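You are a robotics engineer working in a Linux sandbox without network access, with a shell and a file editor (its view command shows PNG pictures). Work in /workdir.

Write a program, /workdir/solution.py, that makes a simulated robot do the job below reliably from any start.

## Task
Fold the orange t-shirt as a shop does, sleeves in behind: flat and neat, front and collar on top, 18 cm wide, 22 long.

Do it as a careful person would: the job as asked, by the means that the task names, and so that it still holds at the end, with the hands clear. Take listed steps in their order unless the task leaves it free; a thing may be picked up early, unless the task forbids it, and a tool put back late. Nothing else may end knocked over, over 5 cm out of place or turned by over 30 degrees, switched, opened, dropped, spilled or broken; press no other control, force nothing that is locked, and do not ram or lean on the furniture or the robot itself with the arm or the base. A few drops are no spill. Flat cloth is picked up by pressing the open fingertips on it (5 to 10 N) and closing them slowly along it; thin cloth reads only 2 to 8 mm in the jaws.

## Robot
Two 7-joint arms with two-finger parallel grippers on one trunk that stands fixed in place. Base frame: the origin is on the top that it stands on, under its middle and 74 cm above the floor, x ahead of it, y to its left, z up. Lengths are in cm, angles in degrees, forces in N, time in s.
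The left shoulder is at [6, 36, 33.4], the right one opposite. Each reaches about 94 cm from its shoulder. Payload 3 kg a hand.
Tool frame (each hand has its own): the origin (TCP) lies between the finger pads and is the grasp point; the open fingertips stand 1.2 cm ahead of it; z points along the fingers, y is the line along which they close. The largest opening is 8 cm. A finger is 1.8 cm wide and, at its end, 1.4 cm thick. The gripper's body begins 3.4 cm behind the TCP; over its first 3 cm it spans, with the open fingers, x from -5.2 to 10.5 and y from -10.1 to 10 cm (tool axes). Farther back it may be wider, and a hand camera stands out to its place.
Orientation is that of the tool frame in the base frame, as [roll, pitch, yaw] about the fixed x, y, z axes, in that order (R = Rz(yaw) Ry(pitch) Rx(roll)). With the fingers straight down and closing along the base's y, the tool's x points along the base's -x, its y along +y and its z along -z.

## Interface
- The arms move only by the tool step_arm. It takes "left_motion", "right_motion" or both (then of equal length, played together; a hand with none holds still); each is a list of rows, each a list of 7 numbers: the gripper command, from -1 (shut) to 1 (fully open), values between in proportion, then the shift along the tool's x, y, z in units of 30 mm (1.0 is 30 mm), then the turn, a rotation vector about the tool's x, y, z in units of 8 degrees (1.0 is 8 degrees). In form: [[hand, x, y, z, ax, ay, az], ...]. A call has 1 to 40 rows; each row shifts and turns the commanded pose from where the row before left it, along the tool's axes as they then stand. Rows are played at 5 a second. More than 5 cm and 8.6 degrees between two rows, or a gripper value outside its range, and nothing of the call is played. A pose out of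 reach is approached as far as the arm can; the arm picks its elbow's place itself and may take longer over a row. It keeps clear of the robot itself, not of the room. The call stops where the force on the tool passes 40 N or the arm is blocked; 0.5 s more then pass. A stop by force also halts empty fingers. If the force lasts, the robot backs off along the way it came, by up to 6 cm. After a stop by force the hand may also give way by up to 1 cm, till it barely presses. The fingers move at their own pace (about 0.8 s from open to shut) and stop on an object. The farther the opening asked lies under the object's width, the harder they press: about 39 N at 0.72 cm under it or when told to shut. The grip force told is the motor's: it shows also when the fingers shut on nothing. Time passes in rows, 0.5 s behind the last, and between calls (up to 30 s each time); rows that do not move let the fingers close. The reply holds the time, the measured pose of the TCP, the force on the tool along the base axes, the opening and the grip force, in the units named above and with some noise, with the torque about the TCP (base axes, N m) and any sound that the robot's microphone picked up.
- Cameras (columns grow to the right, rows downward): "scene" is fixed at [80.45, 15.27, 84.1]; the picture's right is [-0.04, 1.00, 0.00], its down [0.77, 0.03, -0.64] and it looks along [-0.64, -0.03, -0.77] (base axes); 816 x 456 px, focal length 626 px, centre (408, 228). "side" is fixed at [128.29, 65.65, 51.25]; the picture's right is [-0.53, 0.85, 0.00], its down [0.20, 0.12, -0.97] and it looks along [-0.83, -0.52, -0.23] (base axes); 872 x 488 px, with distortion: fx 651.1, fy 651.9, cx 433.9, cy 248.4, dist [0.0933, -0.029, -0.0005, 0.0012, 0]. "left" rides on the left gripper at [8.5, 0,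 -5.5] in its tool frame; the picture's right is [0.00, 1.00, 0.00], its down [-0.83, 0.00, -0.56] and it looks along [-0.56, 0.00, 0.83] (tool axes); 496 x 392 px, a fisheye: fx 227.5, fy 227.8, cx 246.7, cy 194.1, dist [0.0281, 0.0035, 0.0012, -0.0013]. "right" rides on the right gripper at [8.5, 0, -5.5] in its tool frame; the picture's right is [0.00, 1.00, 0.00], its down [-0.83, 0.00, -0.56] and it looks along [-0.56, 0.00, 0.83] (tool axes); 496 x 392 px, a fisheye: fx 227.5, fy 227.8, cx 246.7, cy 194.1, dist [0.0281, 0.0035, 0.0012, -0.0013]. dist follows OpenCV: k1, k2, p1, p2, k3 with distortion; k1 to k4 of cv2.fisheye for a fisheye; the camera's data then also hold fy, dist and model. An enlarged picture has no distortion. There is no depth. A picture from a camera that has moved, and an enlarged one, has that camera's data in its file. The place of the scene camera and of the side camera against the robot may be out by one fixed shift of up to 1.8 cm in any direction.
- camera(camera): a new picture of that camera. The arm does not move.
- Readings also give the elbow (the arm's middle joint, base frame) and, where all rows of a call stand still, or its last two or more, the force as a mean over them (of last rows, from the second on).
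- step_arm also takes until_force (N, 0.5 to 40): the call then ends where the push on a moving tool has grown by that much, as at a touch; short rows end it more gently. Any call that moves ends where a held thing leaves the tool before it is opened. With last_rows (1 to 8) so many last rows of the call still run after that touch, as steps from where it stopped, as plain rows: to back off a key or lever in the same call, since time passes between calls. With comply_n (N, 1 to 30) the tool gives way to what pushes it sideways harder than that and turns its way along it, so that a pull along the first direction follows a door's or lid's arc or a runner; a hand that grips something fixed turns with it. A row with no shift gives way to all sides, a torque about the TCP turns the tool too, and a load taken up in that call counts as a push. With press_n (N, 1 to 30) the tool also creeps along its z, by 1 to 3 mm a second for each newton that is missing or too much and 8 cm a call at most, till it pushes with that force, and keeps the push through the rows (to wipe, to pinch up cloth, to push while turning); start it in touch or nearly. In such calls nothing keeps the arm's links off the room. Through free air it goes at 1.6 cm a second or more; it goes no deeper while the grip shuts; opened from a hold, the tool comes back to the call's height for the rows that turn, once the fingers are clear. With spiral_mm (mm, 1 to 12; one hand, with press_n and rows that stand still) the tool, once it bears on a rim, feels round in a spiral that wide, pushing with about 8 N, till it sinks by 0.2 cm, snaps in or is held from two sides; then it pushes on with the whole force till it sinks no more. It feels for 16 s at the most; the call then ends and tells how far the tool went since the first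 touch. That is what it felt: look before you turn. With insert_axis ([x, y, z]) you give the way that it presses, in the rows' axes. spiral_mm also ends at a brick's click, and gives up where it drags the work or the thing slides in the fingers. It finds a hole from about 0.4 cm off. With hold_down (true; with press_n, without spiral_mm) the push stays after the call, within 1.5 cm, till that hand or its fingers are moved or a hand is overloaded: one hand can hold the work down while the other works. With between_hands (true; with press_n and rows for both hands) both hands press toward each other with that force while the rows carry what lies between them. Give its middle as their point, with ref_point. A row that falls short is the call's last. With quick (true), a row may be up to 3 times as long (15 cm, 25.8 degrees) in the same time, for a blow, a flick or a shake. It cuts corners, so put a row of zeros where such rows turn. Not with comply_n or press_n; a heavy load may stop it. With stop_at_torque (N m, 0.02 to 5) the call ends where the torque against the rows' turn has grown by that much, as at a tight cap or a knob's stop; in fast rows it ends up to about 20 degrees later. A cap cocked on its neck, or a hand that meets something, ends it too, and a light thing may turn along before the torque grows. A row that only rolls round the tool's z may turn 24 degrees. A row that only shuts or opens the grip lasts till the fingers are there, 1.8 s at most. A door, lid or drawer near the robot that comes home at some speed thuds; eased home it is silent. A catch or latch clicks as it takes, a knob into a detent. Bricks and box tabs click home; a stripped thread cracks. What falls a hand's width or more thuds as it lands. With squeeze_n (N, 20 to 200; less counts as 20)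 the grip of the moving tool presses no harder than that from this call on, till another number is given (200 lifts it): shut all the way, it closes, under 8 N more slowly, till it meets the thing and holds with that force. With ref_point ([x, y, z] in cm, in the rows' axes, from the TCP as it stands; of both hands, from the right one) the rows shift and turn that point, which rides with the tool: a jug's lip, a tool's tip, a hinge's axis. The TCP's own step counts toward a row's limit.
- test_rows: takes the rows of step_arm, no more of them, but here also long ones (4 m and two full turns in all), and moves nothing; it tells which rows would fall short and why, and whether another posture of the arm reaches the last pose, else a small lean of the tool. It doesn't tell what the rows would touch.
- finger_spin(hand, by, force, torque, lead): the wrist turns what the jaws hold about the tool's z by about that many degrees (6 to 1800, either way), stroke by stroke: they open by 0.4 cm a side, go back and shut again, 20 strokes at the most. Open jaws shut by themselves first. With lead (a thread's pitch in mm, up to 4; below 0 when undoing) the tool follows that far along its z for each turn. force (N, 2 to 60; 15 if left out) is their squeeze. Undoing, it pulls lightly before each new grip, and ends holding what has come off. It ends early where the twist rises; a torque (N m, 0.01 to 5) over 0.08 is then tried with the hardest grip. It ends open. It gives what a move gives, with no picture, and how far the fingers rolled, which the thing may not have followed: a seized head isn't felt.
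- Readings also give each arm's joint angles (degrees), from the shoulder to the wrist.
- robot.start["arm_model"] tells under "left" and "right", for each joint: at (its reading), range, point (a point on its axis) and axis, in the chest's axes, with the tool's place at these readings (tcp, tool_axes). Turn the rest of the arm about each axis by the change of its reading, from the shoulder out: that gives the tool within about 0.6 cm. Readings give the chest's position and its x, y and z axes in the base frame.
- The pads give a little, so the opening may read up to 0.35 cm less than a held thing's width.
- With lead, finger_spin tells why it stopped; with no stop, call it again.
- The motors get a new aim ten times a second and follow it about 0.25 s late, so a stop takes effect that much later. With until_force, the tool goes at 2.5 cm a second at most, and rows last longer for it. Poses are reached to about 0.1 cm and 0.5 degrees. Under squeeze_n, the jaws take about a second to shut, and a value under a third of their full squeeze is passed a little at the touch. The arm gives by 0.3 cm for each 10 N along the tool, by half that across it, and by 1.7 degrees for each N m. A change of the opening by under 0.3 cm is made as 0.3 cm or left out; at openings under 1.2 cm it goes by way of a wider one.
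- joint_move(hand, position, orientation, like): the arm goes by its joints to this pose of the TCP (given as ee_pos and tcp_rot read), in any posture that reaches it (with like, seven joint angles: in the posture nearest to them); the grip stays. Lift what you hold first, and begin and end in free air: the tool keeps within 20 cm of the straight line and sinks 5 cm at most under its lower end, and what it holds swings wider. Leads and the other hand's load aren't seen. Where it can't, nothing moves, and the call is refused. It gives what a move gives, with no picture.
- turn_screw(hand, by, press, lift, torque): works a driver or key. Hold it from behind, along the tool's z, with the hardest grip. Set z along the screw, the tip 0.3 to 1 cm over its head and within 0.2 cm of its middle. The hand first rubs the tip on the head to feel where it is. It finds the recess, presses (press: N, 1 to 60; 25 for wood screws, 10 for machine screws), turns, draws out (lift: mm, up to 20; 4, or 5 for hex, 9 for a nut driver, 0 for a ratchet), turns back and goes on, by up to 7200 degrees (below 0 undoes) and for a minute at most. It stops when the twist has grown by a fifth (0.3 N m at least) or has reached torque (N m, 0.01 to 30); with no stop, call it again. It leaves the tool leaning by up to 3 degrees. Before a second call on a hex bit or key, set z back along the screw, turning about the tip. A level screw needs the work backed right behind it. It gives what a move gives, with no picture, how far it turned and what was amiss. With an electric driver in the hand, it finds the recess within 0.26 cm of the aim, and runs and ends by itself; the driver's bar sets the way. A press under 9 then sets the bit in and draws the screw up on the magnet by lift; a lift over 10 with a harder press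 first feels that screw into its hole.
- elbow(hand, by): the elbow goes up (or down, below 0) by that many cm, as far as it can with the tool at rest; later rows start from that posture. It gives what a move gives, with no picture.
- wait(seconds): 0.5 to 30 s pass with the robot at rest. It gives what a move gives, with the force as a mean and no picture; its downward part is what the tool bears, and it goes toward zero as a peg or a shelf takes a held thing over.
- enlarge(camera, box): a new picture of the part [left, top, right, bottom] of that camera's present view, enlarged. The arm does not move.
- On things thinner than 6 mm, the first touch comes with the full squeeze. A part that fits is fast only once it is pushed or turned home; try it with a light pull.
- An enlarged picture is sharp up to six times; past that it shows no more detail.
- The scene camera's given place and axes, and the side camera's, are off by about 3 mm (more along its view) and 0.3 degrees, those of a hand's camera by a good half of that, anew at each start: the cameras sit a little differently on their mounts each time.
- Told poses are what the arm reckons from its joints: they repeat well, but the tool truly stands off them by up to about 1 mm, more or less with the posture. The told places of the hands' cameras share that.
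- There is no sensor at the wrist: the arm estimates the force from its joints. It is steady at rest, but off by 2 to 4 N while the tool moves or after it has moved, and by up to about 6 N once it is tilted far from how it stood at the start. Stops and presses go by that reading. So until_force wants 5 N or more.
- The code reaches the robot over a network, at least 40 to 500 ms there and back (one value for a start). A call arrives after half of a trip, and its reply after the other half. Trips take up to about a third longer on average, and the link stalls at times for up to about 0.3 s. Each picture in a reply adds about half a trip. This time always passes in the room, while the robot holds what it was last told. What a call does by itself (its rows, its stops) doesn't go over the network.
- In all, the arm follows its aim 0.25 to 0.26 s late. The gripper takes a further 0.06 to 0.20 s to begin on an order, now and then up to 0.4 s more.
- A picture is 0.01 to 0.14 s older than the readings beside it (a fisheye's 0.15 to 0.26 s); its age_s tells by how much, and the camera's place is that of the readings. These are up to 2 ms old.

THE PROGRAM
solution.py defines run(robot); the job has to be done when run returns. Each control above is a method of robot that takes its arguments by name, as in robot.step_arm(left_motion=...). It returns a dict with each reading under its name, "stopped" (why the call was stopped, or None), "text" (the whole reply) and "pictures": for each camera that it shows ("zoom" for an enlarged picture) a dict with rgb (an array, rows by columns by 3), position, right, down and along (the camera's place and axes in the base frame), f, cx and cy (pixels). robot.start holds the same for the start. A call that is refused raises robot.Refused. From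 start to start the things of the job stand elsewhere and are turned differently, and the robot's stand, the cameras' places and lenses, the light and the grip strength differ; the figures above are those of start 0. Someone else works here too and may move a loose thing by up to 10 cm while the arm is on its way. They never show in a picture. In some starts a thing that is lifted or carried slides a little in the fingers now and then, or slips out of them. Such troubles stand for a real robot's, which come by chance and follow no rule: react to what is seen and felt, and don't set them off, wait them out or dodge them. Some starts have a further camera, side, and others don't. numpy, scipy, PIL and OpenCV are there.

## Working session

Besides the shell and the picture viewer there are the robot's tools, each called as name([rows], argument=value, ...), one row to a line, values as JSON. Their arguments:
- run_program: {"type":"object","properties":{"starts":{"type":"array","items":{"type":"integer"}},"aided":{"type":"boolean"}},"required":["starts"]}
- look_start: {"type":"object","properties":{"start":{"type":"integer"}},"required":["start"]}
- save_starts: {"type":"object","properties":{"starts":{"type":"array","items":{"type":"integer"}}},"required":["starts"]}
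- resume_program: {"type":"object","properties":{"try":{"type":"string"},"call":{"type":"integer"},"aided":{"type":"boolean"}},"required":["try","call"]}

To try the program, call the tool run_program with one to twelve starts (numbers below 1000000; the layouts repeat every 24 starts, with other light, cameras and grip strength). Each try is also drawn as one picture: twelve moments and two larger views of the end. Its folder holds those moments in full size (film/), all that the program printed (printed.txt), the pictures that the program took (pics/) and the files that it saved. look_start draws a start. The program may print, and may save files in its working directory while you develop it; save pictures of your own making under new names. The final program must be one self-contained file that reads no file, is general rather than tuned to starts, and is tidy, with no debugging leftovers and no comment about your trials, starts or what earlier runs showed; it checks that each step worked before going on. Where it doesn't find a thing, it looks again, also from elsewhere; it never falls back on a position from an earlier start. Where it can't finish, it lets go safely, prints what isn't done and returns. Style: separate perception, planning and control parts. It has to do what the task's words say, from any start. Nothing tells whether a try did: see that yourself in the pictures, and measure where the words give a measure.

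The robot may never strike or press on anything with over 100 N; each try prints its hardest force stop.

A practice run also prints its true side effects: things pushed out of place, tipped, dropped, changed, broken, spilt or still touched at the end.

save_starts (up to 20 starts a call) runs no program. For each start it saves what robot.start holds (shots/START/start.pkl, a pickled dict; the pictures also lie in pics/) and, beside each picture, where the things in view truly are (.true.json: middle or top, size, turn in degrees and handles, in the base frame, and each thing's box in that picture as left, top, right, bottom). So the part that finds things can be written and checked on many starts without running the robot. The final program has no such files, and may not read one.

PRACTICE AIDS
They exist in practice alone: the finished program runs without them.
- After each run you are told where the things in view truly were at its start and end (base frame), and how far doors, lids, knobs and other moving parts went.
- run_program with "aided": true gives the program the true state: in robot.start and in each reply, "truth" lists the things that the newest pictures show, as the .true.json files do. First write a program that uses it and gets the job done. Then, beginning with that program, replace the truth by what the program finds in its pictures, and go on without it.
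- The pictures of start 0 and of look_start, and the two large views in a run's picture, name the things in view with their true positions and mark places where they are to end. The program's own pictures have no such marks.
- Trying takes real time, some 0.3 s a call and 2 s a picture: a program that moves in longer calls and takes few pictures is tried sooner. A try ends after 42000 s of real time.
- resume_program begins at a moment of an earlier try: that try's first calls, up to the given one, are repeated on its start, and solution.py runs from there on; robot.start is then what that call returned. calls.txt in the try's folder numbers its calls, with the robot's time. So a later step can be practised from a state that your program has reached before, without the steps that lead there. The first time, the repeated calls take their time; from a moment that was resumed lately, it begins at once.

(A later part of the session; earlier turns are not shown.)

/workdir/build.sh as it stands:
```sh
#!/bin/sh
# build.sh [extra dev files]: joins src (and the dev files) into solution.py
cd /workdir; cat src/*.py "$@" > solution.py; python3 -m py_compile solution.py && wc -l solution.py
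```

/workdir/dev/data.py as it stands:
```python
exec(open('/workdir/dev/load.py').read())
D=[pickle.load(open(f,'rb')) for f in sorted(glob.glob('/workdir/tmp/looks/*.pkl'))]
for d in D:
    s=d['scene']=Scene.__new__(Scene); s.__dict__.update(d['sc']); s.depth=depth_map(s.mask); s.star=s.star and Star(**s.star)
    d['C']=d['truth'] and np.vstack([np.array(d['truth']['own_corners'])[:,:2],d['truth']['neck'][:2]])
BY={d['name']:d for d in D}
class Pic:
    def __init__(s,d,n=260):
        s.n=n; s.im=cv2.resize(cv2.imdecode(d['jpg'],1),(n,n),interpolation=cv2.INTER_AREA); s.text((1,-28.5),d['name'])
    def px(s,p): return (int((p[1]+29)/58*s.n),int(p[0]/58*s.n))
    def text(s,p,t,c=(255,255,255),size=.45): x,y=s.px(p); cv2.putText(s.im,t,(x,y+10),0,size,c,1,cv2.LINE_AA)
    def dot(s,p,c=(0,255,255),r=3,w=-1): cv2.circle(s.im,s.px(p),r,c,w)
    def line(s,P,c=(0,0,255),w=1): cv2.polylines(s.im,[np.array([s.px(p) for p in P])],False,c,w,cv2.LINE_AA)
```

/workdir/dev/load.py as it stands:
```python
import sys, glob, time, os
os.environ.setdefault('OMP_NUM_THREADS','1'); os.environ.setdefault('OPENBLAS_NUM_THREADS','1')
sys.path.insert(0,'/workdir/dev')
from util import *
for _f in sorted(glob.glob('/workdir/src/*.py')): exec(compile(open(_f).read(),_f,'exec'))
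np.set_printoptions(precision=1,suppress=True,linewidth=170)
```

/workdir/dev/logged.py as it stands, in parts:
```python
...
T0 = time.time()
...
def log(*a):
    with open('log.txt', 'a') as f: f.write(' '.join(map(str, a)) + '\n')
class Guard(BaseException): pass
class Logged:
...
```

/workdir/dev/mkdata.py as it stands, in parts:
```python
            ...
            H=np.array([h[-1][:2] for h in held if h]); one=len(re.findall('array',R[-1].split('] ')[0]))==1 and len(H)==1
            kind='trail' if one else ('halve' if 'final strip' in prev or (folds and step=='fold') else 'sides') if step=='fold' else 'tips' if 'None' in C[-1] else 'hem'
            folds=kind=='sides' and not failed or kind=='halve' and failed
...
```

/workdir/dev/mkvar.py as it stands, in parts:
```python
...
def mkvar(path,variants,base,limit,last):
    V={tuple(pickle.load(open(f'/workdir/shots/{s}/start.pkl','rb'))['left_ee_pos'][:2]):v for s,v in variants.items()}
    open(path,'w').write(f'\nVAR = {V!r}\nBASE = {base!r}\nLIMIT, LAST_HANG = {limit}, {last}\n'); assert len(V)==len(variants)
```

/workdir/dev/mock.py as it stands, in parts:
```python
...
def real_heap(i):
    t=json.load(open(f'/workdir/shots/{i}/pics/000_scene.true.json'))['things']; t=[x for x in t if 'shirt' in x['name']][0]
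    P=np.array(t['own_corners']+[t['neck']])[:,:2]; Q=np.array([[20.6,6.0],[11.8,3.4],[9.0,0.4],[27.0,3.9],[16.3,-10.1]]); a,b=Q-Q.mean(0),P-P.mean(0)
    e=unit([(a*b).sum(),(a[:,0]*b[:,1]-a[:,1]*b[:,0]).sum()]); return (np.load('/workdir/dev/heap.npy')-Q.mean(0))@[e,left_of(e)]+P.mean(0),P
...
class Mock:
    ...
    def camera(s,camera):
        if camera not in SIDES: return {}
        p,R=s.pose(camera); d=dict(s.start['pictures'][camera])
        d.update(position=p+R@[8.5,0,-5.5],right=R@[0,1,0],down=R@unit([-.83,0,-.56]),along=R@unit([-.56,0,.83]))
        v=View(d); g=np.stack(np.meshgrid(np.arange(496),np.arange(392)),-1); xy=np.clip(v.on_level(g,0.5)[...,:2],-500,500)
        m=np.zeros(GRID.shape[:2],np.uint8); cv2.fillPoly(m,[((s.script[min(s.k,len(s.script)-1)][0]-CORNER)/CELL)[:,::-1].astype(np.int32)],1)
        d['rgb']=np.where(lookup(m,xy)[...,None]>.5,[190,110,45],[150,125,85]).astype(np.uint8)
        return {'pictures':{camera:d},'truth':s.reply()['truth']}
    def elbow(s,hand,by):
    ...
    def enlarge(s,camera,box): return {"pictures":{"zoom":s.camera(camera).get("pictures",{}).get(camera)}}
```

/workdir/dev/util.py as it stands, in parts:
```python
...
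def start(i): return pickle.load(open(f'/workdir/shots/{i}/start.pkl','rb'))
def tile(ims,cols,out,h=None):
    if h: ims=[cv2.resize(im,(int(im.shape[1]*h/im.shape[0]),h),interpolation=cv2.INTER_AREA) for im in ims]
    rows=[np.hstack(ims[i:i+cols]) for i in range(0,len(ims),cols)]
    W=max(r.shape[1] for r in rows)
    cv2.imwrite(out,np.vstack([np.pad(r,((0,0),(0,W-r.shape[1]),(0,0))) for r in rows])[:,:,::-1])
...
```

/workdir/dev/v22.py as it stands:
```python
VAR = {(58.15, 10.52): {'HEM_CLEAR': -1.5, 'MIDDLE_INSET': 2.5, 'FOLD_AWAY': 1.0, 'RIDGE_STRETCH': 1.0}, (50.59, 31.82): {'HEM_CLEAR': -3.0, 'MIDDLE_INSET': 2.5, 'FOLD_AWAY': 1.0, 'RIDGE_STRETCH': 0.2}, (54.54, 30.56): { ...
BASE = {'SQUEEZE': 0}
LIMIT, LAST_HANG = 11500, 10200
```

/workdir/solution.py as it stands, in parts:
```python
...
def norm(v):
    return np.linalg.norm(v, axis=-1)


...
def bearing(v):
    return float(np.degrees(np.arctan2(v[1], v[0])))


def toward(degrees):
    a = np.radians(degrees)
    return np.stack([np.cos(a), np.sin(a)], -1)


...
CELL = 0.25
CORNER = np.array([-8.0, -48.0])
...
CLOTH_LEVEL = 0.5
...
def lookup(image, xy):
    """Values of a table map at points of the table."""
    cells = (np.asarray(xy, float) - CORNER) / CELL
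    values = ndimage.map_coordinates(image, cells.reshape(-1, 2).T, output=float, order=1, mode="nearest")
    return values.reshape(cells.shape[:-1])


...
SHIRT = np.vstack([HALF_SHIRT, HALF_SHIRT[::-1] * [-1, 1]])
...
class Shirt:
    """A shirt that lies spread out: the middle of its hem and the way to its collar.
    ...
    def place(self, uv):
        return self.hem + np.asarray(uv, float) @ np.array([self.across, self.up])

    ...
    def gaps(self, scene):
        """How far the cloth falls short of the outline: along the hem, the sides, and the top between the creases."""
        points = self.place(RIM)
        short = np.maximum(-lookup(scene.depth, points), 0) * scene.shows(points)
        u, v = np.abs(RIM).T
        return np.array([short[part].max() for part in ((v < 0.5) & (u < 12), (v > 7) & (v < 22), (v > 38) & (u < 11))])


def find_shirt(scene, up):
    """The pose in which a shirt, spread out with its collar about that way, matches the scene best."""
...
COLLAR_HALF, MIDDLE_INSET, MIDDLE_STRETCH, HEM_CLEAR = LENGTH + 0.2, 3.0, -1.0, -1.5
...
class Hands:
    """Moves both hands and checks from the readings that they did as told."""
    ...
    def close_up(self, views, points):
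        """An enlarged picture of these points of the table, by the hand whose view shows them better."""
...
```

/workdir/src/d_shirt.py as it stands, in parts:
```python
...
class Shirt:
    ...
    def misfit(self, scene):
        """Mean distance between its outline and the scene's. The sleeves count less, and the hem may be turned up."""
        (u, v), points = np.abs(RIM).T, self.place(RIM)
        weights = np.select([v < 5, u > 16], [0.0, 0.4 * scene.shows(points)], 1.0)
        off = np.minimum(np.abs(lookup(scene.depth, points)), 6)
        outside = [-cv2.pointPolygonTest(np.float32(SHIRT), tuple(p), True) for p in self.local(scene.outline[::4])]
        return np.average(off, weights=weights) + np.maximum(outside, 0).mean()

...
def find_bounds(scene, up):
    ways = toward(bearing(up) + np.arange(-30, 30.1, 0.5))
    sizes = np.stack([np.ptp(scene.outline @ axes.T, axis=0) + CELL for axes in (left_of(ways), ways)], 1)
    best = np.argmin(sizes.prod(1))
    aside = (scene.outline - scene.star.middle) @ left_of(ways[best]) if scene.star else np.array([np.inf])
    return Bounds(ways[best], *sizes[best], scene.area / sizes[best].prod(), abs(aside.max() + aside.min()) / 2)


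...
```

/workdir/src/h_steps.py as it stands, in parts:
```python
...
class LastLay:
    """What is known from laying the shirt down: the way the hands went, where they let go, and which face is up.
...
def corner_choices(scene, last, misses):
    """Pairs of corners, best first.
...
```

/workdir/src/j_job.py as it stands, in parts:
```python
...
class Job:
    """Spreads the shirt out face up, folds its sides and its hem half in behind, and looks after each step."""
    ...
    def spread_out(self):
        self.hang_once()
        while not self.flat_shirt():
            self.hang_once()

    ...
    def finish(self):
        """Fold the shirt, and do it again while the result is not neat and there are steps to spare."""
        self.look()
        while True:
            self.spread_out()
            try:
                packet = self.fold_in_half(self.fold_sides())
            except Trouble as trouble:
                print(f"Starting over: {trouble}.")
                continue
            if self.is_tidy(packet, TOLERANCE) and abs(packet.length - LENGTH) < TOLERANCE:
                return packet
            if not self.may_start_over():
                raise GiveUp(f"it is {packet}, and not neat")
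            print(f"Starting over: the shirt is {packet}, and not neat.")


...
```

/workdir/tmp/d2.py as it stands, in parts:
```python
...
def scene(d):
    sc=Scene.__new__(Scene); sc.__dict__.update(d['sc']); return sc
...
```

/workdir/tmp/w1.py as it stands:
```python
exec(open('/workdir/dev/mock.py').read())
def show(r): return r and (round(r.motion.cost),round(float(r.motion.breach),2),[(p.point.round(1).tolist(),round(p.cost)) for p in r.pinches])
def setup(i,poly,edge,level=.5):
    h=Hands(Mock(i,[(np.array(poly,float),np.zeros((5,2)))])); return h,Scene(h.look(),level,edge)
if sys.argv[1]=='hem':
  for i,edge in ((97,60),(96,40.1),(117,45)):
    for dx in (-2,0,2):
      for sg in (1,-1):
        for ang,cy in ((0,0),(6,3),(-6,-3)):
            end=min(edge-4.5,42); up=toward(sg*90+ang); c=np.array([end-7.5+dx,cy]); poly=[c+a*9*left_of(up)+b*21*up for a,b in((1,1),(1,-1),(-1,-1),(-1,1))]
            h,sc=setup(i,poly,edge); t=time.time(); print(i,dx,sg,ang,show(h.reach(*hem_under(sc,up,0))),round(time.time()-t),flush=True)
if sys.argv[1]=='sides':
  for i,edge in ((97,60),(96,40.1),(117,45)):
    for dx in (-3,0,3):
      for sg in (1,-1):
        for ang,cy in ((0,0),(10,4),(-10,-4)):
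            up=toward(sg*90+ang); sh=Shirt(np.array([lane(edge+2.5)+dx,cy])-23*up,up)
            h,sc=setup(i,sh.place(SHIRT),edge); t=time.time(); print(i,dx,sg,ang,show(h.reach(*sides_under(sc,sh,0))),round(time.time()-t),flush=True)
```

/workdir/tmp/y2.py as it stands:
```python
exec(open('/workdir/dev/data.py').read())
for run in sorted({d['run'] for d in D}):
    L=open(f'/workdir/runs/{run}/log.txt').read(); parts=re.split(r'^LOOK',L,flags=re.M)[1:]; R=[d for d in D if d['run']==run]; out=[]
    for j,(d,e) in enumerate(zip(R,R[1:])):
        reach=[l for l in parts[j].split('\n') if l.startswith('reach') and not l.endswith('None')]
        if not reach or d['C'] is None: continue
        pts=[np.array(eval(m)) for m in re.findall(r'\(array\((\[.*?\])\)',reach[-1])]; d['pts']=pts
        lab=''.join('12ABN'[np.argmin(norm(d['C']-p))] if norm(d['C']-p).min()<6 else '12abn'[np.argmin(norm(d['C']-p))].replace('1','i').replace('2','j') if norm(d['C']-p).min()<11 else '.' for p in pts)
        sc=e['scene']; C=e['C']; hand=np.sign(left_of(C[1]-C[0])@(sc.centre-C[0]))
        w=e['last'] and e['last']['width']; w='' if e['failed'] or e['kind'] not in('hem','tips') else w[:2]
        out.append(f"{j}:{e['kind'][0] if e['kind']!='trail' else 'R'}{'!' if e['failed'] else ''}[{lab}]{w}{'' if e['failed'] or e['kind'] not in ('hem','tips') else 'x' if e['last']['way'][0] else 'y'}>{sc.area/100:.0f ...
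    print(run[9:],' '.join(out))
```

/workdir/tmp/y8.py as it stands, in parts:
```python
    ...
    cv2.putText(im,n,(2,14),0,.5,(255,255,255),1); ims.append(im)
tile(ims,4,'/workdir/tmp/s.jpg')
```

```bash
cd /workdir && python3 - <<'E'
p='src/j_job.py'; s=open(p).read()
s=s.replace('''            self.spread_out()
            try:
''','''            try:
                self.spread_out()
''')
open(p,'w').write(s)
p='dev/mock.py'; s=open(p).read()
s=s.replace('''        return {'pictures':{camera:d},''','''        e=s.script[min(s.k,len(s.script)-1)]
        if len(e)>2:
            m[:]=0; a=e[2][1]+36*np.arange(10); P=e[2][0]+toward(a)*np.tile([4.8,2.0],5)[:,None]
            cv2.fillPoly(m,[np.round((P-CORNER)/CELL)[:,::-1].astype(np.int32)],1); d['rgb'][lookup(m,xy)>.5]=240
        return {'pictures':{camera:d},''')
open(p,'w').write(s)
E
cat > dev/x8.py <<'E'

class DevHands(Hands):
    def reach(self, spots, routes):
        t = time.time(); r = Hands.reach(self, spots, routes)
        log('reach', [s[0].point for s in spots], f'{time.time()-t:.0f}s', r and (r.sides, round(r.motion.cost), round(float(r.motion.breach), 2), [(p.point, round(bearing(p.closing)), round(p.cost), round(float(p.opening), 1)) for p in r.pinches], [r.motion.states[s][[1, -1]].ravel() for s in r.sides]))
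        return r
    def stretch(self, limit, pace):
        w = Hands.stretch(self, limit, pace); log('NOTE width', None if w == limit else w, 'limit', limit)
        return w
class DevJob(Job):
    def look(self, level=CLOTH_LEVEL):
        Job.look(self, level); sc = self.scene
        self.hands.robot.enlarge(camera='left', box=[106, 0, 386, 280]); log('LOOK', self.hands.robot.n, 'area', sc.area, 'edge', sc.edge, 'star', sc.print.sum() / 16)
    def step(self, spots, routes, carry):
        log('STEP', 'fold' if carry == self._sweep else 'hang', self.steps + 1)
        return Job.step(self, spots, routes, carry)
    def hang_by(self, corners):
        log('NOTE corners', corners.points.ravel(), corners.inward if corners.of_hem else None, not corners.face_up); return Job.hang_by(self, corners)
    def hang_once(self):
        if time.time() - T0 > LAST_HANG: raise Guard()
        Job.hang_once(self); sh = self.scene.star and find_shirt(self.scene)
        log('NOTE laid', sh and (round(float(self.scene.star.trueness), 2), round(float(sh.misfit(self.scene)), 2), sh.gaps(self.scene)), self.last.face_up)
    def report(self, name, b):
        log('NOTE final', name, np.array([b.width, b.length]), round(100 * b.filled), 'off', round(float(b.off_centre), 1), (self.hands.robot.truth or {}).get('top_z'))
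        self.hands.close_up(self.views, self.scene.outline); return b
    def fold_sides(self): return self.report('strip', Job.fold_sides(self))
    def fold_in_half(self, strip): return self.report('packet', Job.fold_in_half(self, strip))
def run(robot):
    global JOB, print
    k = min(VAR, key=lambda k: norm(np.subtract(k, robot.start['left_ee_pos'][:2]))); globals().update(BASE); globals().update(VAR[k]); log('VARIANT', VAR[k])
    print = lambda *a: log('TROUBLE', *a)
    try:
        JOB = job = DevJob(Logged(robot, LIMIT)); job.hands.__class__ = DevHands
        log('NOTE done', job.finish())
    except Guard: log('GUARD')
    except Exception: log(traceback.format_exc())
E
cat > tmp/u5.py <<'E'
exec(open('/workdir/dev/mock.py').read()); os.chdir('/workdir/tmp'); open('log.txt','w')
exec(open('/workdir/solution.py').read()); T0=time.time()
i=int(sys.argv[1]); k=real_heap(i)[1]; sh=Shirt(np.array([26,23.]),toward(-90)); bad=Shirt(np.array([25,-22.]),toward(90)); st=(sh.place([0,29.5]),-90)
M=Mock(i,[real_heap(i),(np.array([[14,23],[44,23],[43,-8],[15,-10.]]),k),(bad.place(SHIRT),k,(bad.place([4,29.5]),90)),(np.array([[40,-21],[41,21],[33,14],[15,15],[15,-15],[33,-14.]]),k),(sh.place(SHIRT),k,st),(np.array([[24,-21],[42,-21],[42,22],[24,22.]]),k,(np.array([33,-7.]),-90)),(np.array([[24,-21],[42,-21],[42,1],[24,1.]]),k,(np.array([33,-7.]),-90))]); M.stretch=14
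MOST_STEPS=8; run(M)
E
./build.sh dev/logged.py dev/v22.py dev/x8.py && python3 tmp/u5.py 122; grep -v "^ \|TRUTH" tmp/log.txt | cut -c1-170
```

```text
1492 solution.py
VARIANT {'HEM_CLEAR': -1.5, 'MIDDLE_INSET': 2.5, 'FOLD_AWAY': 1.0, 'RIDGE_STRETCH': 1.0}
LOOK 4 area 266.125 edge 60.0 star 0.0
NOTE corners [22.5 10.4 12.9 -9. ] None False
STEP hang 1
reach [array([23.1,  9.6]), array([13.2, -8.2])] 5s (('left', 'right'), 31, 0.61, [(array([23.1,  9.6]), 37, 0, 4.9), (array([14.2, -7. ]), 43, 53, 2.8)], [array([  23.8,
NOTE width 27.612593256028273 limit 42.5
LOOK 25 area 937.4375 edge 60.0 star 0.0
NOTE laid None None
NOTE corners [ 15.4 -10.   14.6  22.9] [1. 0.] True
STEP hang 2
reach [array([16. , -9.1]), array([15.1, 22.2])] 5s (('left', 'right'), 43, 0.35, [(array([15.1, 22.2]), 39, 0, 5.1), (array([15.4, -8.6]), 124, 5, 5.4)], [array([  18.4,
NOTE width 29.323190754305585 limit 30.236848490539625
LOOK 45 area 1485.875 edge 60.0 star 32.6875
NOTE laid (0.72, 3.87, array([0.2, 4. , 1.5])) None
NOTE corners [ 1.5 12.3 48.5 12.4] None False
STEP hang 3
reach [array([ 2.2, 12.1]), array([47.7, 12. ])] 3s (('left', 'right'), 18, 0.24, [(array([47.7, 12. ]), -69, 2, 5.8), (array([ 3.2, 10.8]), 108, 53, 2.8)], [array([  48.
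NOTE width 42.86968482235785 limit 42.5
LOOK 64 area 797.3125 edge 60.0 star 0.0
NOTE laid None False
NOTE corners [ 15.3  14.9  15.3 -14.9] [ 1. -0.] True
STEP hang 4
reach [array([15.8, 14. ]), array([ 15.9, -14.1])] 4s (('left', 'right'), 39, 0.42, [(array([15.4, 13.7]), 56, 5, 5.4), (array([ 15.9, -14.1]), 140, 0, 5.1)], [array([  1
NOTE width 27.523082292225503 limit 28.3790099413839
LOOK 84 area 1489.625 edge 60.0 star 32.8125
NOTE laid (0.72, 0.26, array([0.2, 0.1, 0. ])) None
STEP fold 5
reach [array([34.4, 21.5]), array([ 34.3, -17.3])] 3s (('left', 'right'), 24, 0.57, [(array([34.4, 21.5]), 0, 0, 3.6), (array([ 34.3, -17.3]), 0, 0, 3.6)], [array([ 34.6,
LOOK 99 area 754.125 edge 60.0 star 37.75
NOTE final strip [18.2 42. ] 98 off 0.0 None
STEP fold 6
reach [array([26.8,  2.4]), array([39.3,  2.4])] 1s (('left', 'right'), 1, 0.11, [(array([26.8,  2.4]), -90, 0, 5.5), (array([39.3,  2.4]), -90, 0, 5.5)], [array([  24. ,
LOOK 115 area 370.1875 edge 60.0 star 39.1875
NOTE final packet [18.1 21. ] 97 off 0.0 None
NOTE done 18.1 cm wide and 21.0 cm long
```

```bash
cd /workdir && (timeout 500 python3 tmp/w1.py sides | awk '{print $1,$2,$3,$4,$5,$6}' | paste - - - | cut -c1-120)
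```

```text
97 -3 1 0 (19, 0.47,	97 -3 1 10 (14, 0.16,	97 -3 1 -10 (38, 0.37,
97 -3 -1 0 (20, 0.54,	97 -3 -1 10 (15, 0.15,	97 -3 -1 -10 (14, 0.16,
97 0 1 0 (13, 0.16,	97 0 1 10 (24, 0.58,	97 0 1 -10 (14, 0.16,
97 0 -1 0 (15, 0.24,	97 0 -1 10 (15, 0.16,	97 0 -1 -10 (12, 0.16,
97 3 1 0 (13, 0.16,	97 3 1 10 (16, 0.16,	97 3 1 -10 (21, 0.47,
97 3 -1 0 (15, 0.33,	97 3 -1 10 (13, 0.16,	97 3 -1 -10 (13, 0.16,
96 -3 1 0 (57, 0.82,	96 -3 1 10 (37, 0.29,	96 -3 1 -10 (37, 0.18,
96 -3 -1 0 (54, 0.78,	96 -3 -1 10 (37, 0.18,	96 -3 -1 -10 (31, 0.17,
96 0 1 0 (40, 0.37,	96 0 1 10 (31, 0.18,	96 0 1 -10 (48, 0.25,
96 0 -1 0 (39, 0.36,	96 0 -1 10 (78, 0.84,	96 0 -1 -10 (31, 0.18,
96 3 1 0 (34, 0.32,	96 3 1 10 (14, 0.25,	96 3 1 -10 (17, 0.13,
96 3 -1 0 (33, 0.28,	96 3 -1 10 (17, 0.13,	96 3 -1 -10 (14, 0.29,
117 -3 1 0 (16, 0.17,	117 -3 1 10 (18, 0.17,	117 -3 1 -10 (34, 0.49,
117 -3 -1 0 (34, 0.47,	117 -3 -1 10 (20, 0.17,	117 -3 -1 -10 (18, 0.21,
117 0 1 0 (19, 0.27,	117 0 1 10 (32, 0.76,	117 0 1 -10 (18, 0.16,
117 0 -1 0 (20, 0.28,	117 0 -1 10 (18, 0.16,	117 0 -1 -10 (16, 0.16,
117 3 1 0 (16, 0.17,	117 3 1 10 (14, 0.27,	117 3 1 -10 (15, 0.16,
117 3 -1 0 (15, 0.16,	117 3 -1 10 (15, 0.16,	117 3 -1 -10 (20, 0.3,
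```

```bash
cd /workdir && cat > tmp/y9.py <<'E'
exec(open('/workdir/dev/data.py').read())
def lab(d,p):
    r=norm(d['C']-p); k=np.argmin(r); return '12ABN'[k] if r[k]<4.5 else 'ijabn'[k] if r[k]<9 else '.'
for run in sorted({d['run'] for d in D}):
    out=[]; n=0
    for d in D:
        if d['run']!=run: continue
        if not d['failed']: n=n+1 if d['kind']=='hem' else 0
        if not d['zoomed'] or d['C'] is None: continue
        l=d['last']; last=LastLay(l['way'],l['held'],n) if l else LastLay()
        c=next(corner_choices(d['scene'],last,0),None)
        out.append(f"{d['j']}{(d['kind'] or '-')[0]}{d['scene'].area/100:.0f}:"+(('H' if c.of_hem else '')+''.join(lab(d,p) for p in c.points) if c else 'none'))
    print(run[9:],' '.join(out))
E
python3 tmp/y9.py
```

```text
122 0-3:NB 1t11:H12
125 0-3:NB 1t9:AB 2t6:H12 3h12:H12 5s5:n1 6t8:H12 7h11:Ba 8t3:2A 9t5:AB 10t5:H12 11h11:H12 12t11:H12 13t9:H21 14h13:H21
128 0-3:Nb 1t11:H21 2h12:BA 3t7:H21 4h12:bA 5t4:A. 6t7:H21 7h3:ab 8t4:NA 9t5:AN 10t4:j. 11t5:Ai 12t4:n2 13t5:21 14t4:12 15t8:H2i 16h9:.A 17h9:.A 18t8:H12 19h11:ba 20h11:ba
129 0-3:NB 1t3:1B 2t8:H21 3h13:H21
131 0-3:NB 1t10:Hb1 2h11:.2 3t10:H12 4h12:Ba
133 0-3:NB 1t10:H21 2t7:H21
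135 0-3:BN 1t8:H21 2h13:BA 3h12:BA 4t11:H21
136 0-3:Nb 1t10:H12 2h11:BA 3h11:bA
139 0-3:NB 1t10:Hj. 2t6:Ba 3t5:Bi 4t7:1a 5t5:2n 6t4:AB 7t4:Bi 8t6:b1 9h4:Ni 10t7:Ni 11t4:ij 12t4:ji 13t5:ji 14t4:ji 15t5:ij 16t7:Hji 17h8:.A 18h9:bA 19h8:Ba 20h8:ba 21h9:ba 22h9:ba
140 0-3:NB 1t9:H12 2h11:BA 3h11:Ba 4t4:BA 5t8:nj 6t7:b2 7t5:2. 8h9:H21 9t8:H2i 10h8:H2i 11h10:aB 12t8:H12 13h13:H21
142 0-3:NB 1t10:H2i 2h12:Ba
143 0-3:Ni 1t5:HNA 2h3:1b 3t6:H12 4h9:b. 5t10:ba 6h10:b. 7t10:Hj1 8h11:bA 9h10:bA 12h4:.a 13t9:H12 14h11:BA 15h10:BA 16h10:BA 17h10:BA 18h10:BA
```

```bash
cd /workdir && for s in 128 143 122 133; do grep -B1 "^LOOK" runs/023_start$s/log.txt | grep -o "T=[0-9]*" | tr -d 'T=' | tr '\n' ' '; echo; done; cat dev/mkvar.py; ls shots | tr '\n' ' '
```

```text
7 962 1526 2011 2392 2737 3257 3632 4324 4892 5368 5671 5921 6186 6496 6776 7027 7279 7546 7783 7980 8222 8419 
7 811 1325 1916 2403 2608 3139 3708 4080 4439 4725 4993 5272 5634 5817 6023 6197 6394 6597 6769 6948 7139 
6 485 967 1341 1723 
7 789 1381 1742 2111 2550 
import pickle
def mkvar(path,variants,base,limit,last):
    V={tuple(pickle.load(open(f'/workdir/shots/{s}/start.pkl','rb'))['left_ee_pos'][:2]):v for s,v in variants.items()}
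    open(path,'w').write(f'\nVAR = {V!r}\nBASE = {base!r}\nLIMIT, LAST_HANG = {limit}, {last}\n'); assert len(V)==len(variants)
0 1 10 100 102 103 106 108 11 110 113 114 117 12 122 125 128 129 13 131 133 135 136 139 14 140 142 143 15 16 17 18 19 2 20 21 22 23 3 4 48 49 5 51 52 55 57 6 61 62 63 64 66 7 70 74 77 78 8 80 82 83 84 89 9 91 92 93 95 96 97 99 
```

save_starts(starts=[144,145,147,148,150,151,154,156,158,161,162,165])

```text
shots/144: start.pkl, pics/000_scene.true.json, pics/000_right.true.json, pics/000_left.true.json, pics/000_side.true.json
shots/145: start.pkl, pics/000_scene.true.json, pics/000_right.true.json, pics/000_left.true.json, pics/000_side.true.json
shots/147: start.pkl, pics/000_scene.true.json, pics/000_right.true.json, pics/000_left.true.json, pics/000_side.true.json
shots/148: start.pkl, pics/000_scene.true.json, pics/000_right.true.json, pics/000_left.true.json, pics/000_side.true.json
shots/150: start.pkl, pics/000_scene.true.json, pics/000_right.true.json, pics/000_left.true.json, pics/000_side.true.json
shots/151: start.pkl, pics/000_scene.true.json, pics/000_right.true.json, pics/000_left.true.json, pics/000_side.true.json
shots/154: start.pkl, pics/000_scene.true.json, pics/000_right.true.json, pics/000_left.true.json, pics/000_side.true.json
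shots/156: start.pkl, pics/000_scene.true.json, pics/000_right.true.json, pics/000_left.true.json, pics/000_side.true.json
shots/158: start.pkl, pics/000_scene.true.json, pics/000_right.true.json, pics/000_left.true.json, pics/000_side.true.json
shots/161: start.pkl, pics/000_scene.true.json, pics/000_right.true.json, pics/000_left.true.json, pics/000_side.true.json
shots/162: start.pkl, pics/000_scene.true.json, pics/000_right.true.json, pics/000_left.true.json, pics/000_side.true.json
shots/165: start.pkl, pics/000_scene.true.json, pics/000_right.true.json, pics/000_left.true.json, pics/000_side.true.json
```

```bash
cd /workdir && python3 - <<'E'
import sys; sys.path.insert(0,'dev')
from mkvar import mkvar
S=[144,145,147,148,150,151,154,156,158,161,162,165]
mkvar('dev/v24.py',{s:{'HEM_CLEAR':[-1.5,0.0,1.5][i%3]} for i,s in enumerate(S)},{},7800,6600)
E
./build.sh dev/logged.py dev/v24.py dev/x8.py && python3 tmp/u5.py 145 && grep -v "^ \|TRUTH" tmp/log.txt | cut -c1-100 | tail -4; mkdir -p bak/024; cp src/* bak/024/
```

```text
1492 solution.py
reach [array([27. ,  2.4]), array([39. ,  2.4])] 1s (('left', 'right'), 4, 0.1, [(array([27. ,  2.4]
LOOK 116 area 370.1875 edge 60.0 star 39.1875
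NOTE final packet [18.1 21. ] 97 off 0.0 None
NOTE done 18.1 cm wide and 21.0 cm long
```

run_program(starts=[144,145,147,148,150,151,154,156,158,161,162,165], aided=true)

```text
start 144: the program ran to its end; ended at 768 s after 337 calls; force stops 0; side effects: none; picture: runs/025_start144/film.png
truly, at the start (base frame, cm): orange t-shirt middle [18.6, -0.2, 2.8], its own corners (two of the hem, then the upper outer ends) [[20.6, 6.0, 0.2], [11.8, 3.4, 0.2], [9.0, 0.4, 0.1], [27.0, 4.0, 0.1]], the middle of its top edge [16.3, -10.1, 0.2], 21% lying open
truly, at the end (base frame, cm): orange t-shirt middle [36.4, -1.9, 1.3], its own corners (two of the hem, then the upper outer ends) [[32.1, -18.9, 0.4], [40.8, -1.1, -7.8], [36.0, 22.7, 0.4], [27.4, -14.7, 0.4]], the middle of its top edge [35.6, 9.9, 0.2], 29% lying open

start 145: the program ran to its end; ended at 275 s after 131 calls; force stops 1, the hardest at 40 N; side effects: none; picture: runs/025_start145/film.png
truly, at the start (base frame, cm): orange t-shirt middle [22.6, -6.6, 2.8], its own corners (two of the hem, then the upper outer ends) [[19.9, -12.6, 0.2], [29.0, -11.0, 0.2], [32.1, -8.3, 0.1], [13.8, -9.9, 0.1]], the middle of its top edge [25.9, 3.0, 0.2], 20% lying open; small screen middle [33.5, -61.0, 11.3], turned -90.0 degrees
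truly, at the end (base frame, cm): orange t-shirt middle [33.8, -6.6, 1.8], its own corners (two of the hem, then the upper outer ends) [[38.7, -10.0, 0.4], [32.3, -11.4, 0.1], [39.4, -10.1, 0.5], [27.7, -12.3, 1.4]], the middle of its top edge [31.4, -19.3, 0.2], 28% lying open

start 147: the program ran to its end; ended at 589 s after 275 calls; force stops 0; side effects: none; picture: runs/025_start147/film.png
truly, at the start (base frame, cm): orange t-shirt middle [18.3, 10.7, 2.8], its own corners (two of the hem, then the upper outer ends) [[18.1, 17.2, 0.2], [10.6, 11.8, 0.2], [9.0, 8.1, 0.1], [24.8, 17.4, 0.1]], the middle of its top edge [19.4, 0.5, 0.2], 20% lying open
truly, at the end (base frame, cm): orange t-shirt middle [33.5, 9.3, 1.6], its own corners (two of the hem, then the upper outer ends) [[31.2, 13.2, 0.2], [37.3, 13.7, 0.1], [30.1, 16.1, 0.6], [37.5, 14.4, 0.1]], the middle of its top edge [34.7, 22.2, 0.3], 30% lying open

start 148: the program ran to its end; ended at 193 s after 94 calls; force stops 0; side effects: none; picture: runs/025_start148/film.png
truly, at the start (base frame, cm): orange t-shirt middle [26.2, 4.6, 2.8], its own corners (two of the hem, then the upper outer ends) [[29.2, 10.4, 0.2], [20.0, 9.3, 0.2], [16.8, 6.8, 0.1], [35.1, 7.3, 0.1]], the middle of its top edge [22.3, -4.8, 0.2], 20% lying open
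truly, at the end (base frame, cm): orange t-shirt middle [33.1, -6.4, 1.7], its own corners (two of the hem, then the upper outer ends) [[38.1, -11.9, 0.3], [31.5, -10.0, 0.2], [39.0, -9.1, 1.2], [29.5, -12.7, 1.0]], the middle of its top edge [31.0, -19.1, 0.2], 28% lying open

start 150: the program ran to its end; ended at 809 s after 354 calls; force stops 0; side effects: none; picture: runs/025_start150/film.png
truly, at the start (base frame, cm): orange t-shirt middle [18.4, 8.0, 2.8], its own corners (two of the hem, then the upper outer ends) [[19.3, 14.5, 0.2], [11.0, 10.5, 0.2], [8.8, 7.1, 0.1], [25.9, 13.5, 0.1]], the middle of its top edge [17.7, -2.1, 0.2], 20% lying open
truly, at the end (base frame, cm): orange t-shirt middle [25.9, -4.5, 0.8], its own corners (two of the hem, then the upper outer ends) [[18.5, -24.1, 0.2], [37.5, -21.9, 0.4], [39.4, 6.4, 0.1], [10.1, 0.1, 0.1]], the middle of its top edge [22.4, 13.9, 0.2], 72% lying open

start 151: the program ran to its end; ended at 893 s after 362 calls; force stops 2, the hardest at 74 N; side effects: none; picture: runs/025_start151/film.png
truly, at the start (base frame, cm): orange t-shirt middle [16.6, -6.2, 2.8], its own corners (two of the hem, then the upper outer ends) [[16.5, -12.7, 0.2], [24.2, -7.8, 0.2], [26.1, -4.2, 0.1], [9.8, -12.5, 0.1]], the middle of its top edge [16.2, 4.0, 0.2], 21% lying open
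truly, at the end (base frame, cm): orange t-shirt middle [33.7, -7.5, 1.8], its own corners (two of the hem, then the upper outer ends) [[42.8, -11.1, 0.7], [29.1, -14.0, 0.4], [37.7, -11.6, 0.1], [34.6, -12.4, 0.8]], the middle of its top edge [30.9, -19.6, 1.1], 28% lying open

start 154: the program ran to its end; ended at 266 s after 126 calls; force stops 0; side effects: none; picture: runs/025_start154/film.png
truly, at the start (base frame, cm): orange t-shirt middle [24.6, 1.8, 2.8], its own corners (two of the hem, then the upper outer ends) [[26.3, 8.1, 0.2], [17.6, 5.2, 0.2], [14.9, 2.1, 0.1], [32.8, 6.3, 0.1]], the middle of its top edge [22.7, -8.2, 0.2], 21% lying open
truly, at the end (base frame, cm): orange t-shirt middle [32.1, -5.9, 1.8], its own corners (two of the hem, then the upper outer ends) [[36.5, -14.3, 0.2], [28.3, -9.6, 0.8], [35.6, -8.9, 1.8], [30.3, -11.3, 1.4]], the middle of its top edge [30.8, -18.2, 0.2], 29% lying open

start 156: the program ran to its end; ended at 832 s after 348 calls; force stops 0; side effects: none; picture: runs/025_start156/film.png
truly, at the start (base frame, cm): orange t-shirt middle [26.7, 6.4, 2.8], its own corners (two of the hem, then the upper outer ends) [[29.7, 12.2, 0.2], [20.6, 11.1, 0.2], [17.3, 8.7, 0.1], [35.6, 9.1, 0.1]], the middle of its top edge [22.7, -3.0, 0.2], 20% lying open
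truly, at the end (base frame, cm): orange t-shirt middle [37.9, 0.8, 1.3], its own corners (two of the hem, then the upper outer ends) [[39.3, -23.2, 0.2], [35.6, -12.7, 0.9], [36.7, 15.0, 0.1], [21.5, 1.3, 0.1]], the middle of its top edge [41.3, 7.5, 0.2], 40% lying open

start 158: the program ran to its end; ended at 183 s after 76 calls; force stops 0; side effects: none; picture: runs/025_start158/film.png
truly, at the start (base frame, cm): orange t-shirt middle [18.5, 7.0, 2.8], its own corners (two of the hem, then the upper outer ends) [[20.0, 13.4, 0.2], [11.4, 10.1, 0.2], [8.8, 7.0, 0.1], [26.5, 11.7, 0.1]], the middle of its top edge [16.9, -3.0, 0.2], 21% lying open
truly, at the end (base frame, cm): orange t-shirt middle [33.0, 8.6, 1.7], its own corners (two of the hem, then the upper outer ends) [[26.5, 15.4, 1.6], [40.0, 12.5, 0.3], [32.7, 15.7, 0.7], [34.1, 11.6, 0.5]], the middle of its top edge [30.2, 21.0, 0.2], 30% lying open

start 161: the program ran to its end; ended at 330 s after 139 calls; force stops 0; side effects: none; picture: runs/025_start161/film.png
truly, at the start (base frame, cm): orange t-shirt middle [22.5, 0.2, 2.8], its own corners (two of the hem, then the upper outer ends) [[20.4, -6.0, 0.2], [29.3, -3.5, 0.2], [32.1, -0.5, 0.1], [14.1, -3.9, 0.1]], the middle of its top edge [24.8, 10.1, 0.2], 21% lying open; small screen middle [33.5, -61.0, 11.3], turned -90.0 degrees
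truly, at the end (base frame, cm): orange t-shirt middle [34.8, -7.1, 1.6], its own corners (two of the hem, then the upper outer ends) [[38.3, -12.9, 0.4], [30.7, -10.5, 0.2], [41.1, -10.5, 1.7], [31.9, -12.6, 1.9]], the middle of its top edge [32.3, -19.0, 0.4], 27% lying open

start 162: the program ran to its end; ended at 250 s after 93 calls; force stops 0; side effects: none; picture: runs/025_start162/film.png
truly, at the start (base frame, cm): orange t-shirt middle [19.5, 3.0, 2.8], its own corners (two of the hem, then the upper outer ends) [[23.4, 8.2, 0.2], [14.3, 8.7, 0.2], [10.6, 6.9, 0.1], [28.7, 4.0, 0.1]], the middle of its top edge [13.9, -5.5, 0.2], 20% lying open
truly, at the end (base frame, cm): orange t-shirt middle [33.6, -7.7, 1.8], its own corners (two of the hem, then the upper outer ends) [[39.3, -14.5, 0.3], [27.9, -12.5, 0.5], [39.2, -10.2, 2.1], [30.0, -14.1, 0.7]], the middle of its top edge [30.7, -19.3, 0.2], 26% lying open

start 165: the program ran to its end; ended at 324 s after 154 calls; force stops 1, the hardest at 40 N; side effects: none; picture: runs/025_start165/film.png
truly, at the start (base frame, cm): orange t-shirt middle [17.5, 6.7, 2.8], its own corners (two of the hem, then the upper outer ends) [[16.6, 13.2, 0.2], [9.7, 7.0, 0.2], [8.5, 3.1, 0.1], [23.2, 14.0, 0.1]], the middle of its top edge [19.7, -3.3, 0.2], 20% lying open
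truly, at the end (base frame, cm): orange t-shirt middle [32.7, 6.6, 1.9], its own corners (two of the hem, then the upper outer ends) [[30.5, 12.7, 0.4], [40.5, 10.7, 0.8], [30.1, 10.9, 1.5], [39.6, 12.3, 0.3]], the middle of its top edge [33.6, 18.7, 0.2], 26% lying open
```

```bash
cd /workdir && rm -rf tmp/looks023 && cp -r tmp/looks tmp/looks023 && sed -i "s/kind='trail' if one else ('halve' if 'final strip' in prev or/kind='trail' if one else ('halve' if ('final strip' in prev and step=='fold') or/" dev/mkdata.py && python3 dev/mkdata.py 025 && sed -i "s/for run in sorted({d\['run'\] for d in D}):/for run in sorted({d['run'] for d in D if d['run'].startswith(sys.argv[1])}):/" tmp/y2.py && python3 tmp/y2.py 025; grep -h "VARIANT\|NOTE final\|TROUBLE\|NOTE done\|GUARD\|Error" runs/025_*/log.txt | cut -c1-110
```

```text
144 0:t[BN]27y>10* 1:t[AB]32y>9* 2:h[21]Noy>13* 3:s[1n]>7* 4:h[..]>4* 5:t[j1]19y>8* 6:h[21]22y>10* 7:t![aB]>4* 8:t[N2]38x>4* 9:t[12]26x>9 10:t[BA]39x>7 11:t[1A]Nox>4 12:t[1B]29x>6* 13:t![aa]>6* 14:t[aB]38x>5* 15:t[21]32x>9* 16:t[Ai]Nox>4
145 0:t[NB]27y>6* 1:t[B2]Nox>7 2:t[bA]39x>8 3:h[12]Noy>13 4:h[21]Noy>13* 5:s[ib]>6* 6:h[..]>4*
147 0:t[BN]26y>10* 1:h[12]Noy>12* 2:t[AB]36x>8 3:h[21]Noy>11* 4:t[AB]36x>9 5:h[21]Noy>12* 6:s[1B]>7* 7:h![..]>7* 8:h[..]>4* 9:t[21]20y>5* 10:t[N2]Nox>8* 11:h[12]20y>10* 12:t[nB]27y>12* 13:s[a2]>7* 14:h[..]>4*
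148 0:t[BN]29y>11* 1:t[BA]36x>8* 2:h[12]Noy>12* 3:s[1b]>7* 4:h[..]>4*
150 0:t[BN]25y>8* 1:h[12]24y>11* 2:t[nB]35x>9 3:h[21]Noy>12* 4:s[in]>7* 5:h[..]>4* 6:t[j1]16y>7* 7:h[1j]18y>9* 8:t[AB]40x>8 9:h[21]Noy>12* 10:s![in]>12* 11:s[in]>7* 12:h![..]>7* 13:h[..]>4* 14:t[21]19y>10* 15:h[12]Noy>13* 16:s[nj]>7* 17:h[..]>4* 18:t[21]19y>9* 19:h[12]22y>11*
151 0:t[NB]31y>11* 1:h[12]Noy>13* 2:s[a2]>7* 3:h[..]>4* 4:t[j1]15y>5* 5:t[n2]Nox>10* 6:h[12]Noy>13* 7:s[a2]>7* 8:h[..]>4* 9:t[jN]15y>8* 10:h[12]18y>9* 11:t[AB]Nox>9 12:h[21]Noy>11* 13:t[AB]38x>10 14:h[21]Noy>10* 15:t[aB]38x>9* 16:h[21]Noy>12* 17:s[in]>6* 18:h[..]>4*
154 0:t[BN]28y>10* 1:h[i2]25y>11* 2:t[BA]40x>9* 3:h[12]Noy>13* 4:s[ib]>7* 5:h![.a]>7* 6:h[.a]>4*
156 0:t[BN]28y>10* 1:h[12]19y>9* 2:t[AB]Nox>8 3:h[21]Noy>12* 4:s[iB]>6* 5:h[..]>3* 6:t[NA]15y>9* 7:h[12]21y>11* 8:t[nB]22y>11* 9:h![12]>13* 10:s[nj]>8* 11:h[..]>4* 12:t[21]19y>9* 13:h[12]26y>11* 14:s[n2]>8* 15:h![..]>7* 16:h[..]>4* 17:t![2a]>3 18:t[Aj]34x>6
158 0:t[BN]27y>10* 1:h[12]Noy>12* 2:s[a2]>7* 3:h[b.]>4*
161 0:t[N1]27x>5* 1:t[NA]17y>7 2:h[21]20y>7* 3:t[AN]19y>8* 4:h[12]26y>13* 5:s[in]>7* 6:h[..]>4*
162 0:t[BN]29y>10* 1:t[AB]38x>7 2:h[21]Noy>12* 3:s[ib]>6* 4:h[..]>4*
165 0:t[BN]26y>7* 1:h[12]19y>8* 2:t[NB]31x>8 3:h[21]25y>10* 4:t[AB]Nox>8 5:h[21]Noy>12* 6:s[A2]>6* 7:h[..]>3*
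VARIANT {'HEM_CLEAR': -1.5}
NOTE final strip [20.2 42.9] 85 off 0.1 3.4
NOTE final packet [21.8 22.4] 80 off 1.7 4.4
TROUBLE Starting over: the shirt is 21.8 cm wide and 22.4 cm long, and not neat.
TROUBLE step 8 failed: there is no cloth between the fingers
TROUBLE step 14 failed: there is no cloth between the fingers
GUARD
VARIANT {'HEM_CLEAR': 0.0}
NOTE final strip [17.2 42. ] 89 off 1.0 2.9
NOTE final packet [18.8 23.4] 84 off 1.7 4.4
NOTE done 18.8 cm wide and 23.4 cm long
VARIANT {'HEM_CLEAR': 1.5}
NOTE final strip [18.7 42.2] 86 off 1.1 3.2
TROUBLE step 8 failed: the shirt seems to have been moved
NOTE final packet [20.8 22.8] 82 off 2.2 3.8
TROUBLE Starting over: the shirt is 20.8 cm wide and 22.8 cm long, and not neat.
NOTE final strip [17.3 41.6] 92 off 0.3 2.7
NOTE final packet [19. 24.] 85 off 0.1 4.2
NOTE done 19.0 cm wide and 24.0 cm long
VARIANT {'HEM_CLEAR': -1.5}
NOTE final strip [17.8 42. ] 92 off 0.0 3.0
NOTE final packet [18.8 23.2] 90 off 0.7 4.4
NOTE done 18.8 cm wide and 23.2 cm long
VARIANT {'HEM_CLEAR': 0.0}
NOTE final strip [19.9 42.9] 85 off 1.1 3.2
NOTE final packet [20.2 24.1] 86 off 0.3 4.3
TROUBLE Starting over: the shirt is 20.2 cm wide and 24.1 cm long, and not neat.
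TROUBLE step 11 failed: the shirt seems to have been moved
NOTE final strip [21.  41.4] 85 off 0.7 3.4
TROUBLE step 13 failed: the shirt seems to have been moved
NOTE final packet [22.1 23.3] 86 off 0.1 4.2
TROUBLE Starting over: the shirt is 22.1 cm wide and 23.3 cm long, and not neat.
NOTE final strip [18.2 42.3] 92 off 0.8 2.5
NOTE final packet [21.  22.7] 85 off 0.4 4.5
TROUBLE Starting over: the shirt is 21.0 cm wide and 22.7 cm long, and not neat.
GUARD
VARIANT {'HEM_CLEAR': 1.5}
NOTE final strip [19.9 43.7] 81 off 0.8 2.7
NOTE final packet [21. 23.] 82 off 0.3 4.2
TROUBLE Starting over: the shirt is 21.0 cm wide and 23.0 cm long, and not neat.
NOTE final strip [18.5 43. ] 91 off 0.5 2.4
NOTE final packet [18.9 24.5] 87 off 0.7 4.3
TROUBLE Starting over: the shirt is 18.9 cm wide and 24.5 cm long, and not neat.
NOTE final strip [17.9 41.5] 87 off 0.7 3.4
NOTE final packet [18.8 23.2] 88 off 1.1 4.6
NOTE done 18.8 cm wide and 23.2 cm long
VARIANT {'HEM_CLEAR': -1.5}
NOTE final strip [20.5 42.4] 85 off 0.1 2.9
TROUBLE step 6 failed: the shirt seems to have been moved
NOTE final packet [19.9 22.6] 86 off 1.0 5.0
NOTE done 19.9 cm wide and 22.6 cm long
VARIANT {'HEM_CLEAR': 0.0}
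NOTE final strip [17.9 40.4] 84 off 1.3 4.0
NOTE final packet [19.3 22.6] 79 off 2.6 4.6
TROUBLE Starting over: the shirt is 19.3 cm wide and 22.6 cm long, and not neat.
TROUBLE step 10 failed: an arm fell short of its goal
NOTE final strip [20.1 42.2] 90 off 1.2 2.5
NOTE final packet [21.4 23.4] 86 off 1.3 3.9
TROUBLE Starting over: the shirt is 21.4 cm wide and 23.4 cm long, and not neat.
NOTE final strip [21.2 42.2] 84 off 2.1 2.4
TROUBLE step 16 failed: the shirt seems to have been moved
NOTE final packet [23.  23.1] 79 off 3.1 4.3
TROUBLE Starting over: the shirt is 23.0 cm wide and 23.1 cm long, and not neat.
TROUBLE step 18 failed: there is no cloth between the fingers
GUARD
VARIANT {'HEM_CLEAR': 1.5}
NOTE final strip [20.  42.7] 84 off 0.7 3.2
NOTE final packet [19.8 23.5] 84 off 1.1 4.3
NOTE done 19.8 cm wide and 23.5 cm long
VARIANT {'HEM_CLEAR': -1.5}
NOTE final strip [17.7 42.8] 92 off 1.4 3.0
NOTE final packet [18.5 22.1] 88 off 1.4 4.0
NOTE done 18.5 cm wide and 22.1 cm long
VARIANT {'HEM_CLEAR': 0.0}
NOTE final strip [16.8 41.7] 90 off 0.5 3.5
NOTE final packet [18.2 22.7] 87 off 1.4 4.4
NOTE done 18.2 cm wide and 22.7 cm long
VARIANT {'HEM_CLEAR': 1.5}
NOTE final strip [17.1 40.8] 90 off 0.5 4.7
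NOTE final packet [17.1 24. ] 85 off 1.1 4.5
NOTE done 17.1 cm wide and 24.0 cm long
```

```bash
cd /workdir && cat > tmp/z1.py <<'E'
exec(open('/workdir/dev/data.py').read())
ims=[]
for i,d in enumerate(D):
    if not d['run'].startswith(sys.argv[1]) or d['kind']!=sys.argv[2] or d['failed']: continue
    sc=d['scene']; b=find_bounds(sc,[0,np.sign((d['C'][4]-sc.centre)[1])]); src=cv2.imdecode(d['jpg'],1)
    w,h=(50,26) if sys.argv[2]=='sides' else (32,29); k=7.8 if sys.argv[2]=='sides' else 8
    y,x=np.meshgrid(sc.centre[1]+np.linspace(-w/2,w/2,int(w*k)),sc.centre[0]+np.linspace(-h/2,h/2,int(h*k)))
    im=cv2.remap(src,np.float32((y+29)*8),np.float32(x*8),1)
    px=lambda q:np.int32((q-sc.centre+[h/2,w/2])[...,::-1]*k)
    cv2.polylines(im,[px(sc.outline)],True,(255,255,0),1)
    for c in d['C'][:2]: cv2.circle(im,tuple(px(c).tolist()),3,(0,255,0),-1)
    cv2.putText(im,f"{d['name']} {b.width:.1f}x{b.length:.1f} z{d['truth']['top_z']}",(2,14),0,.45,(255,255,255),1); ims.append(im)
tile(ims,4 if sys.argv[2]=='sides' else 6,'/workdir/tmp/s.jpg')
E
python3 tmp/z1.py 025 sides
```

```text
(no output)
```

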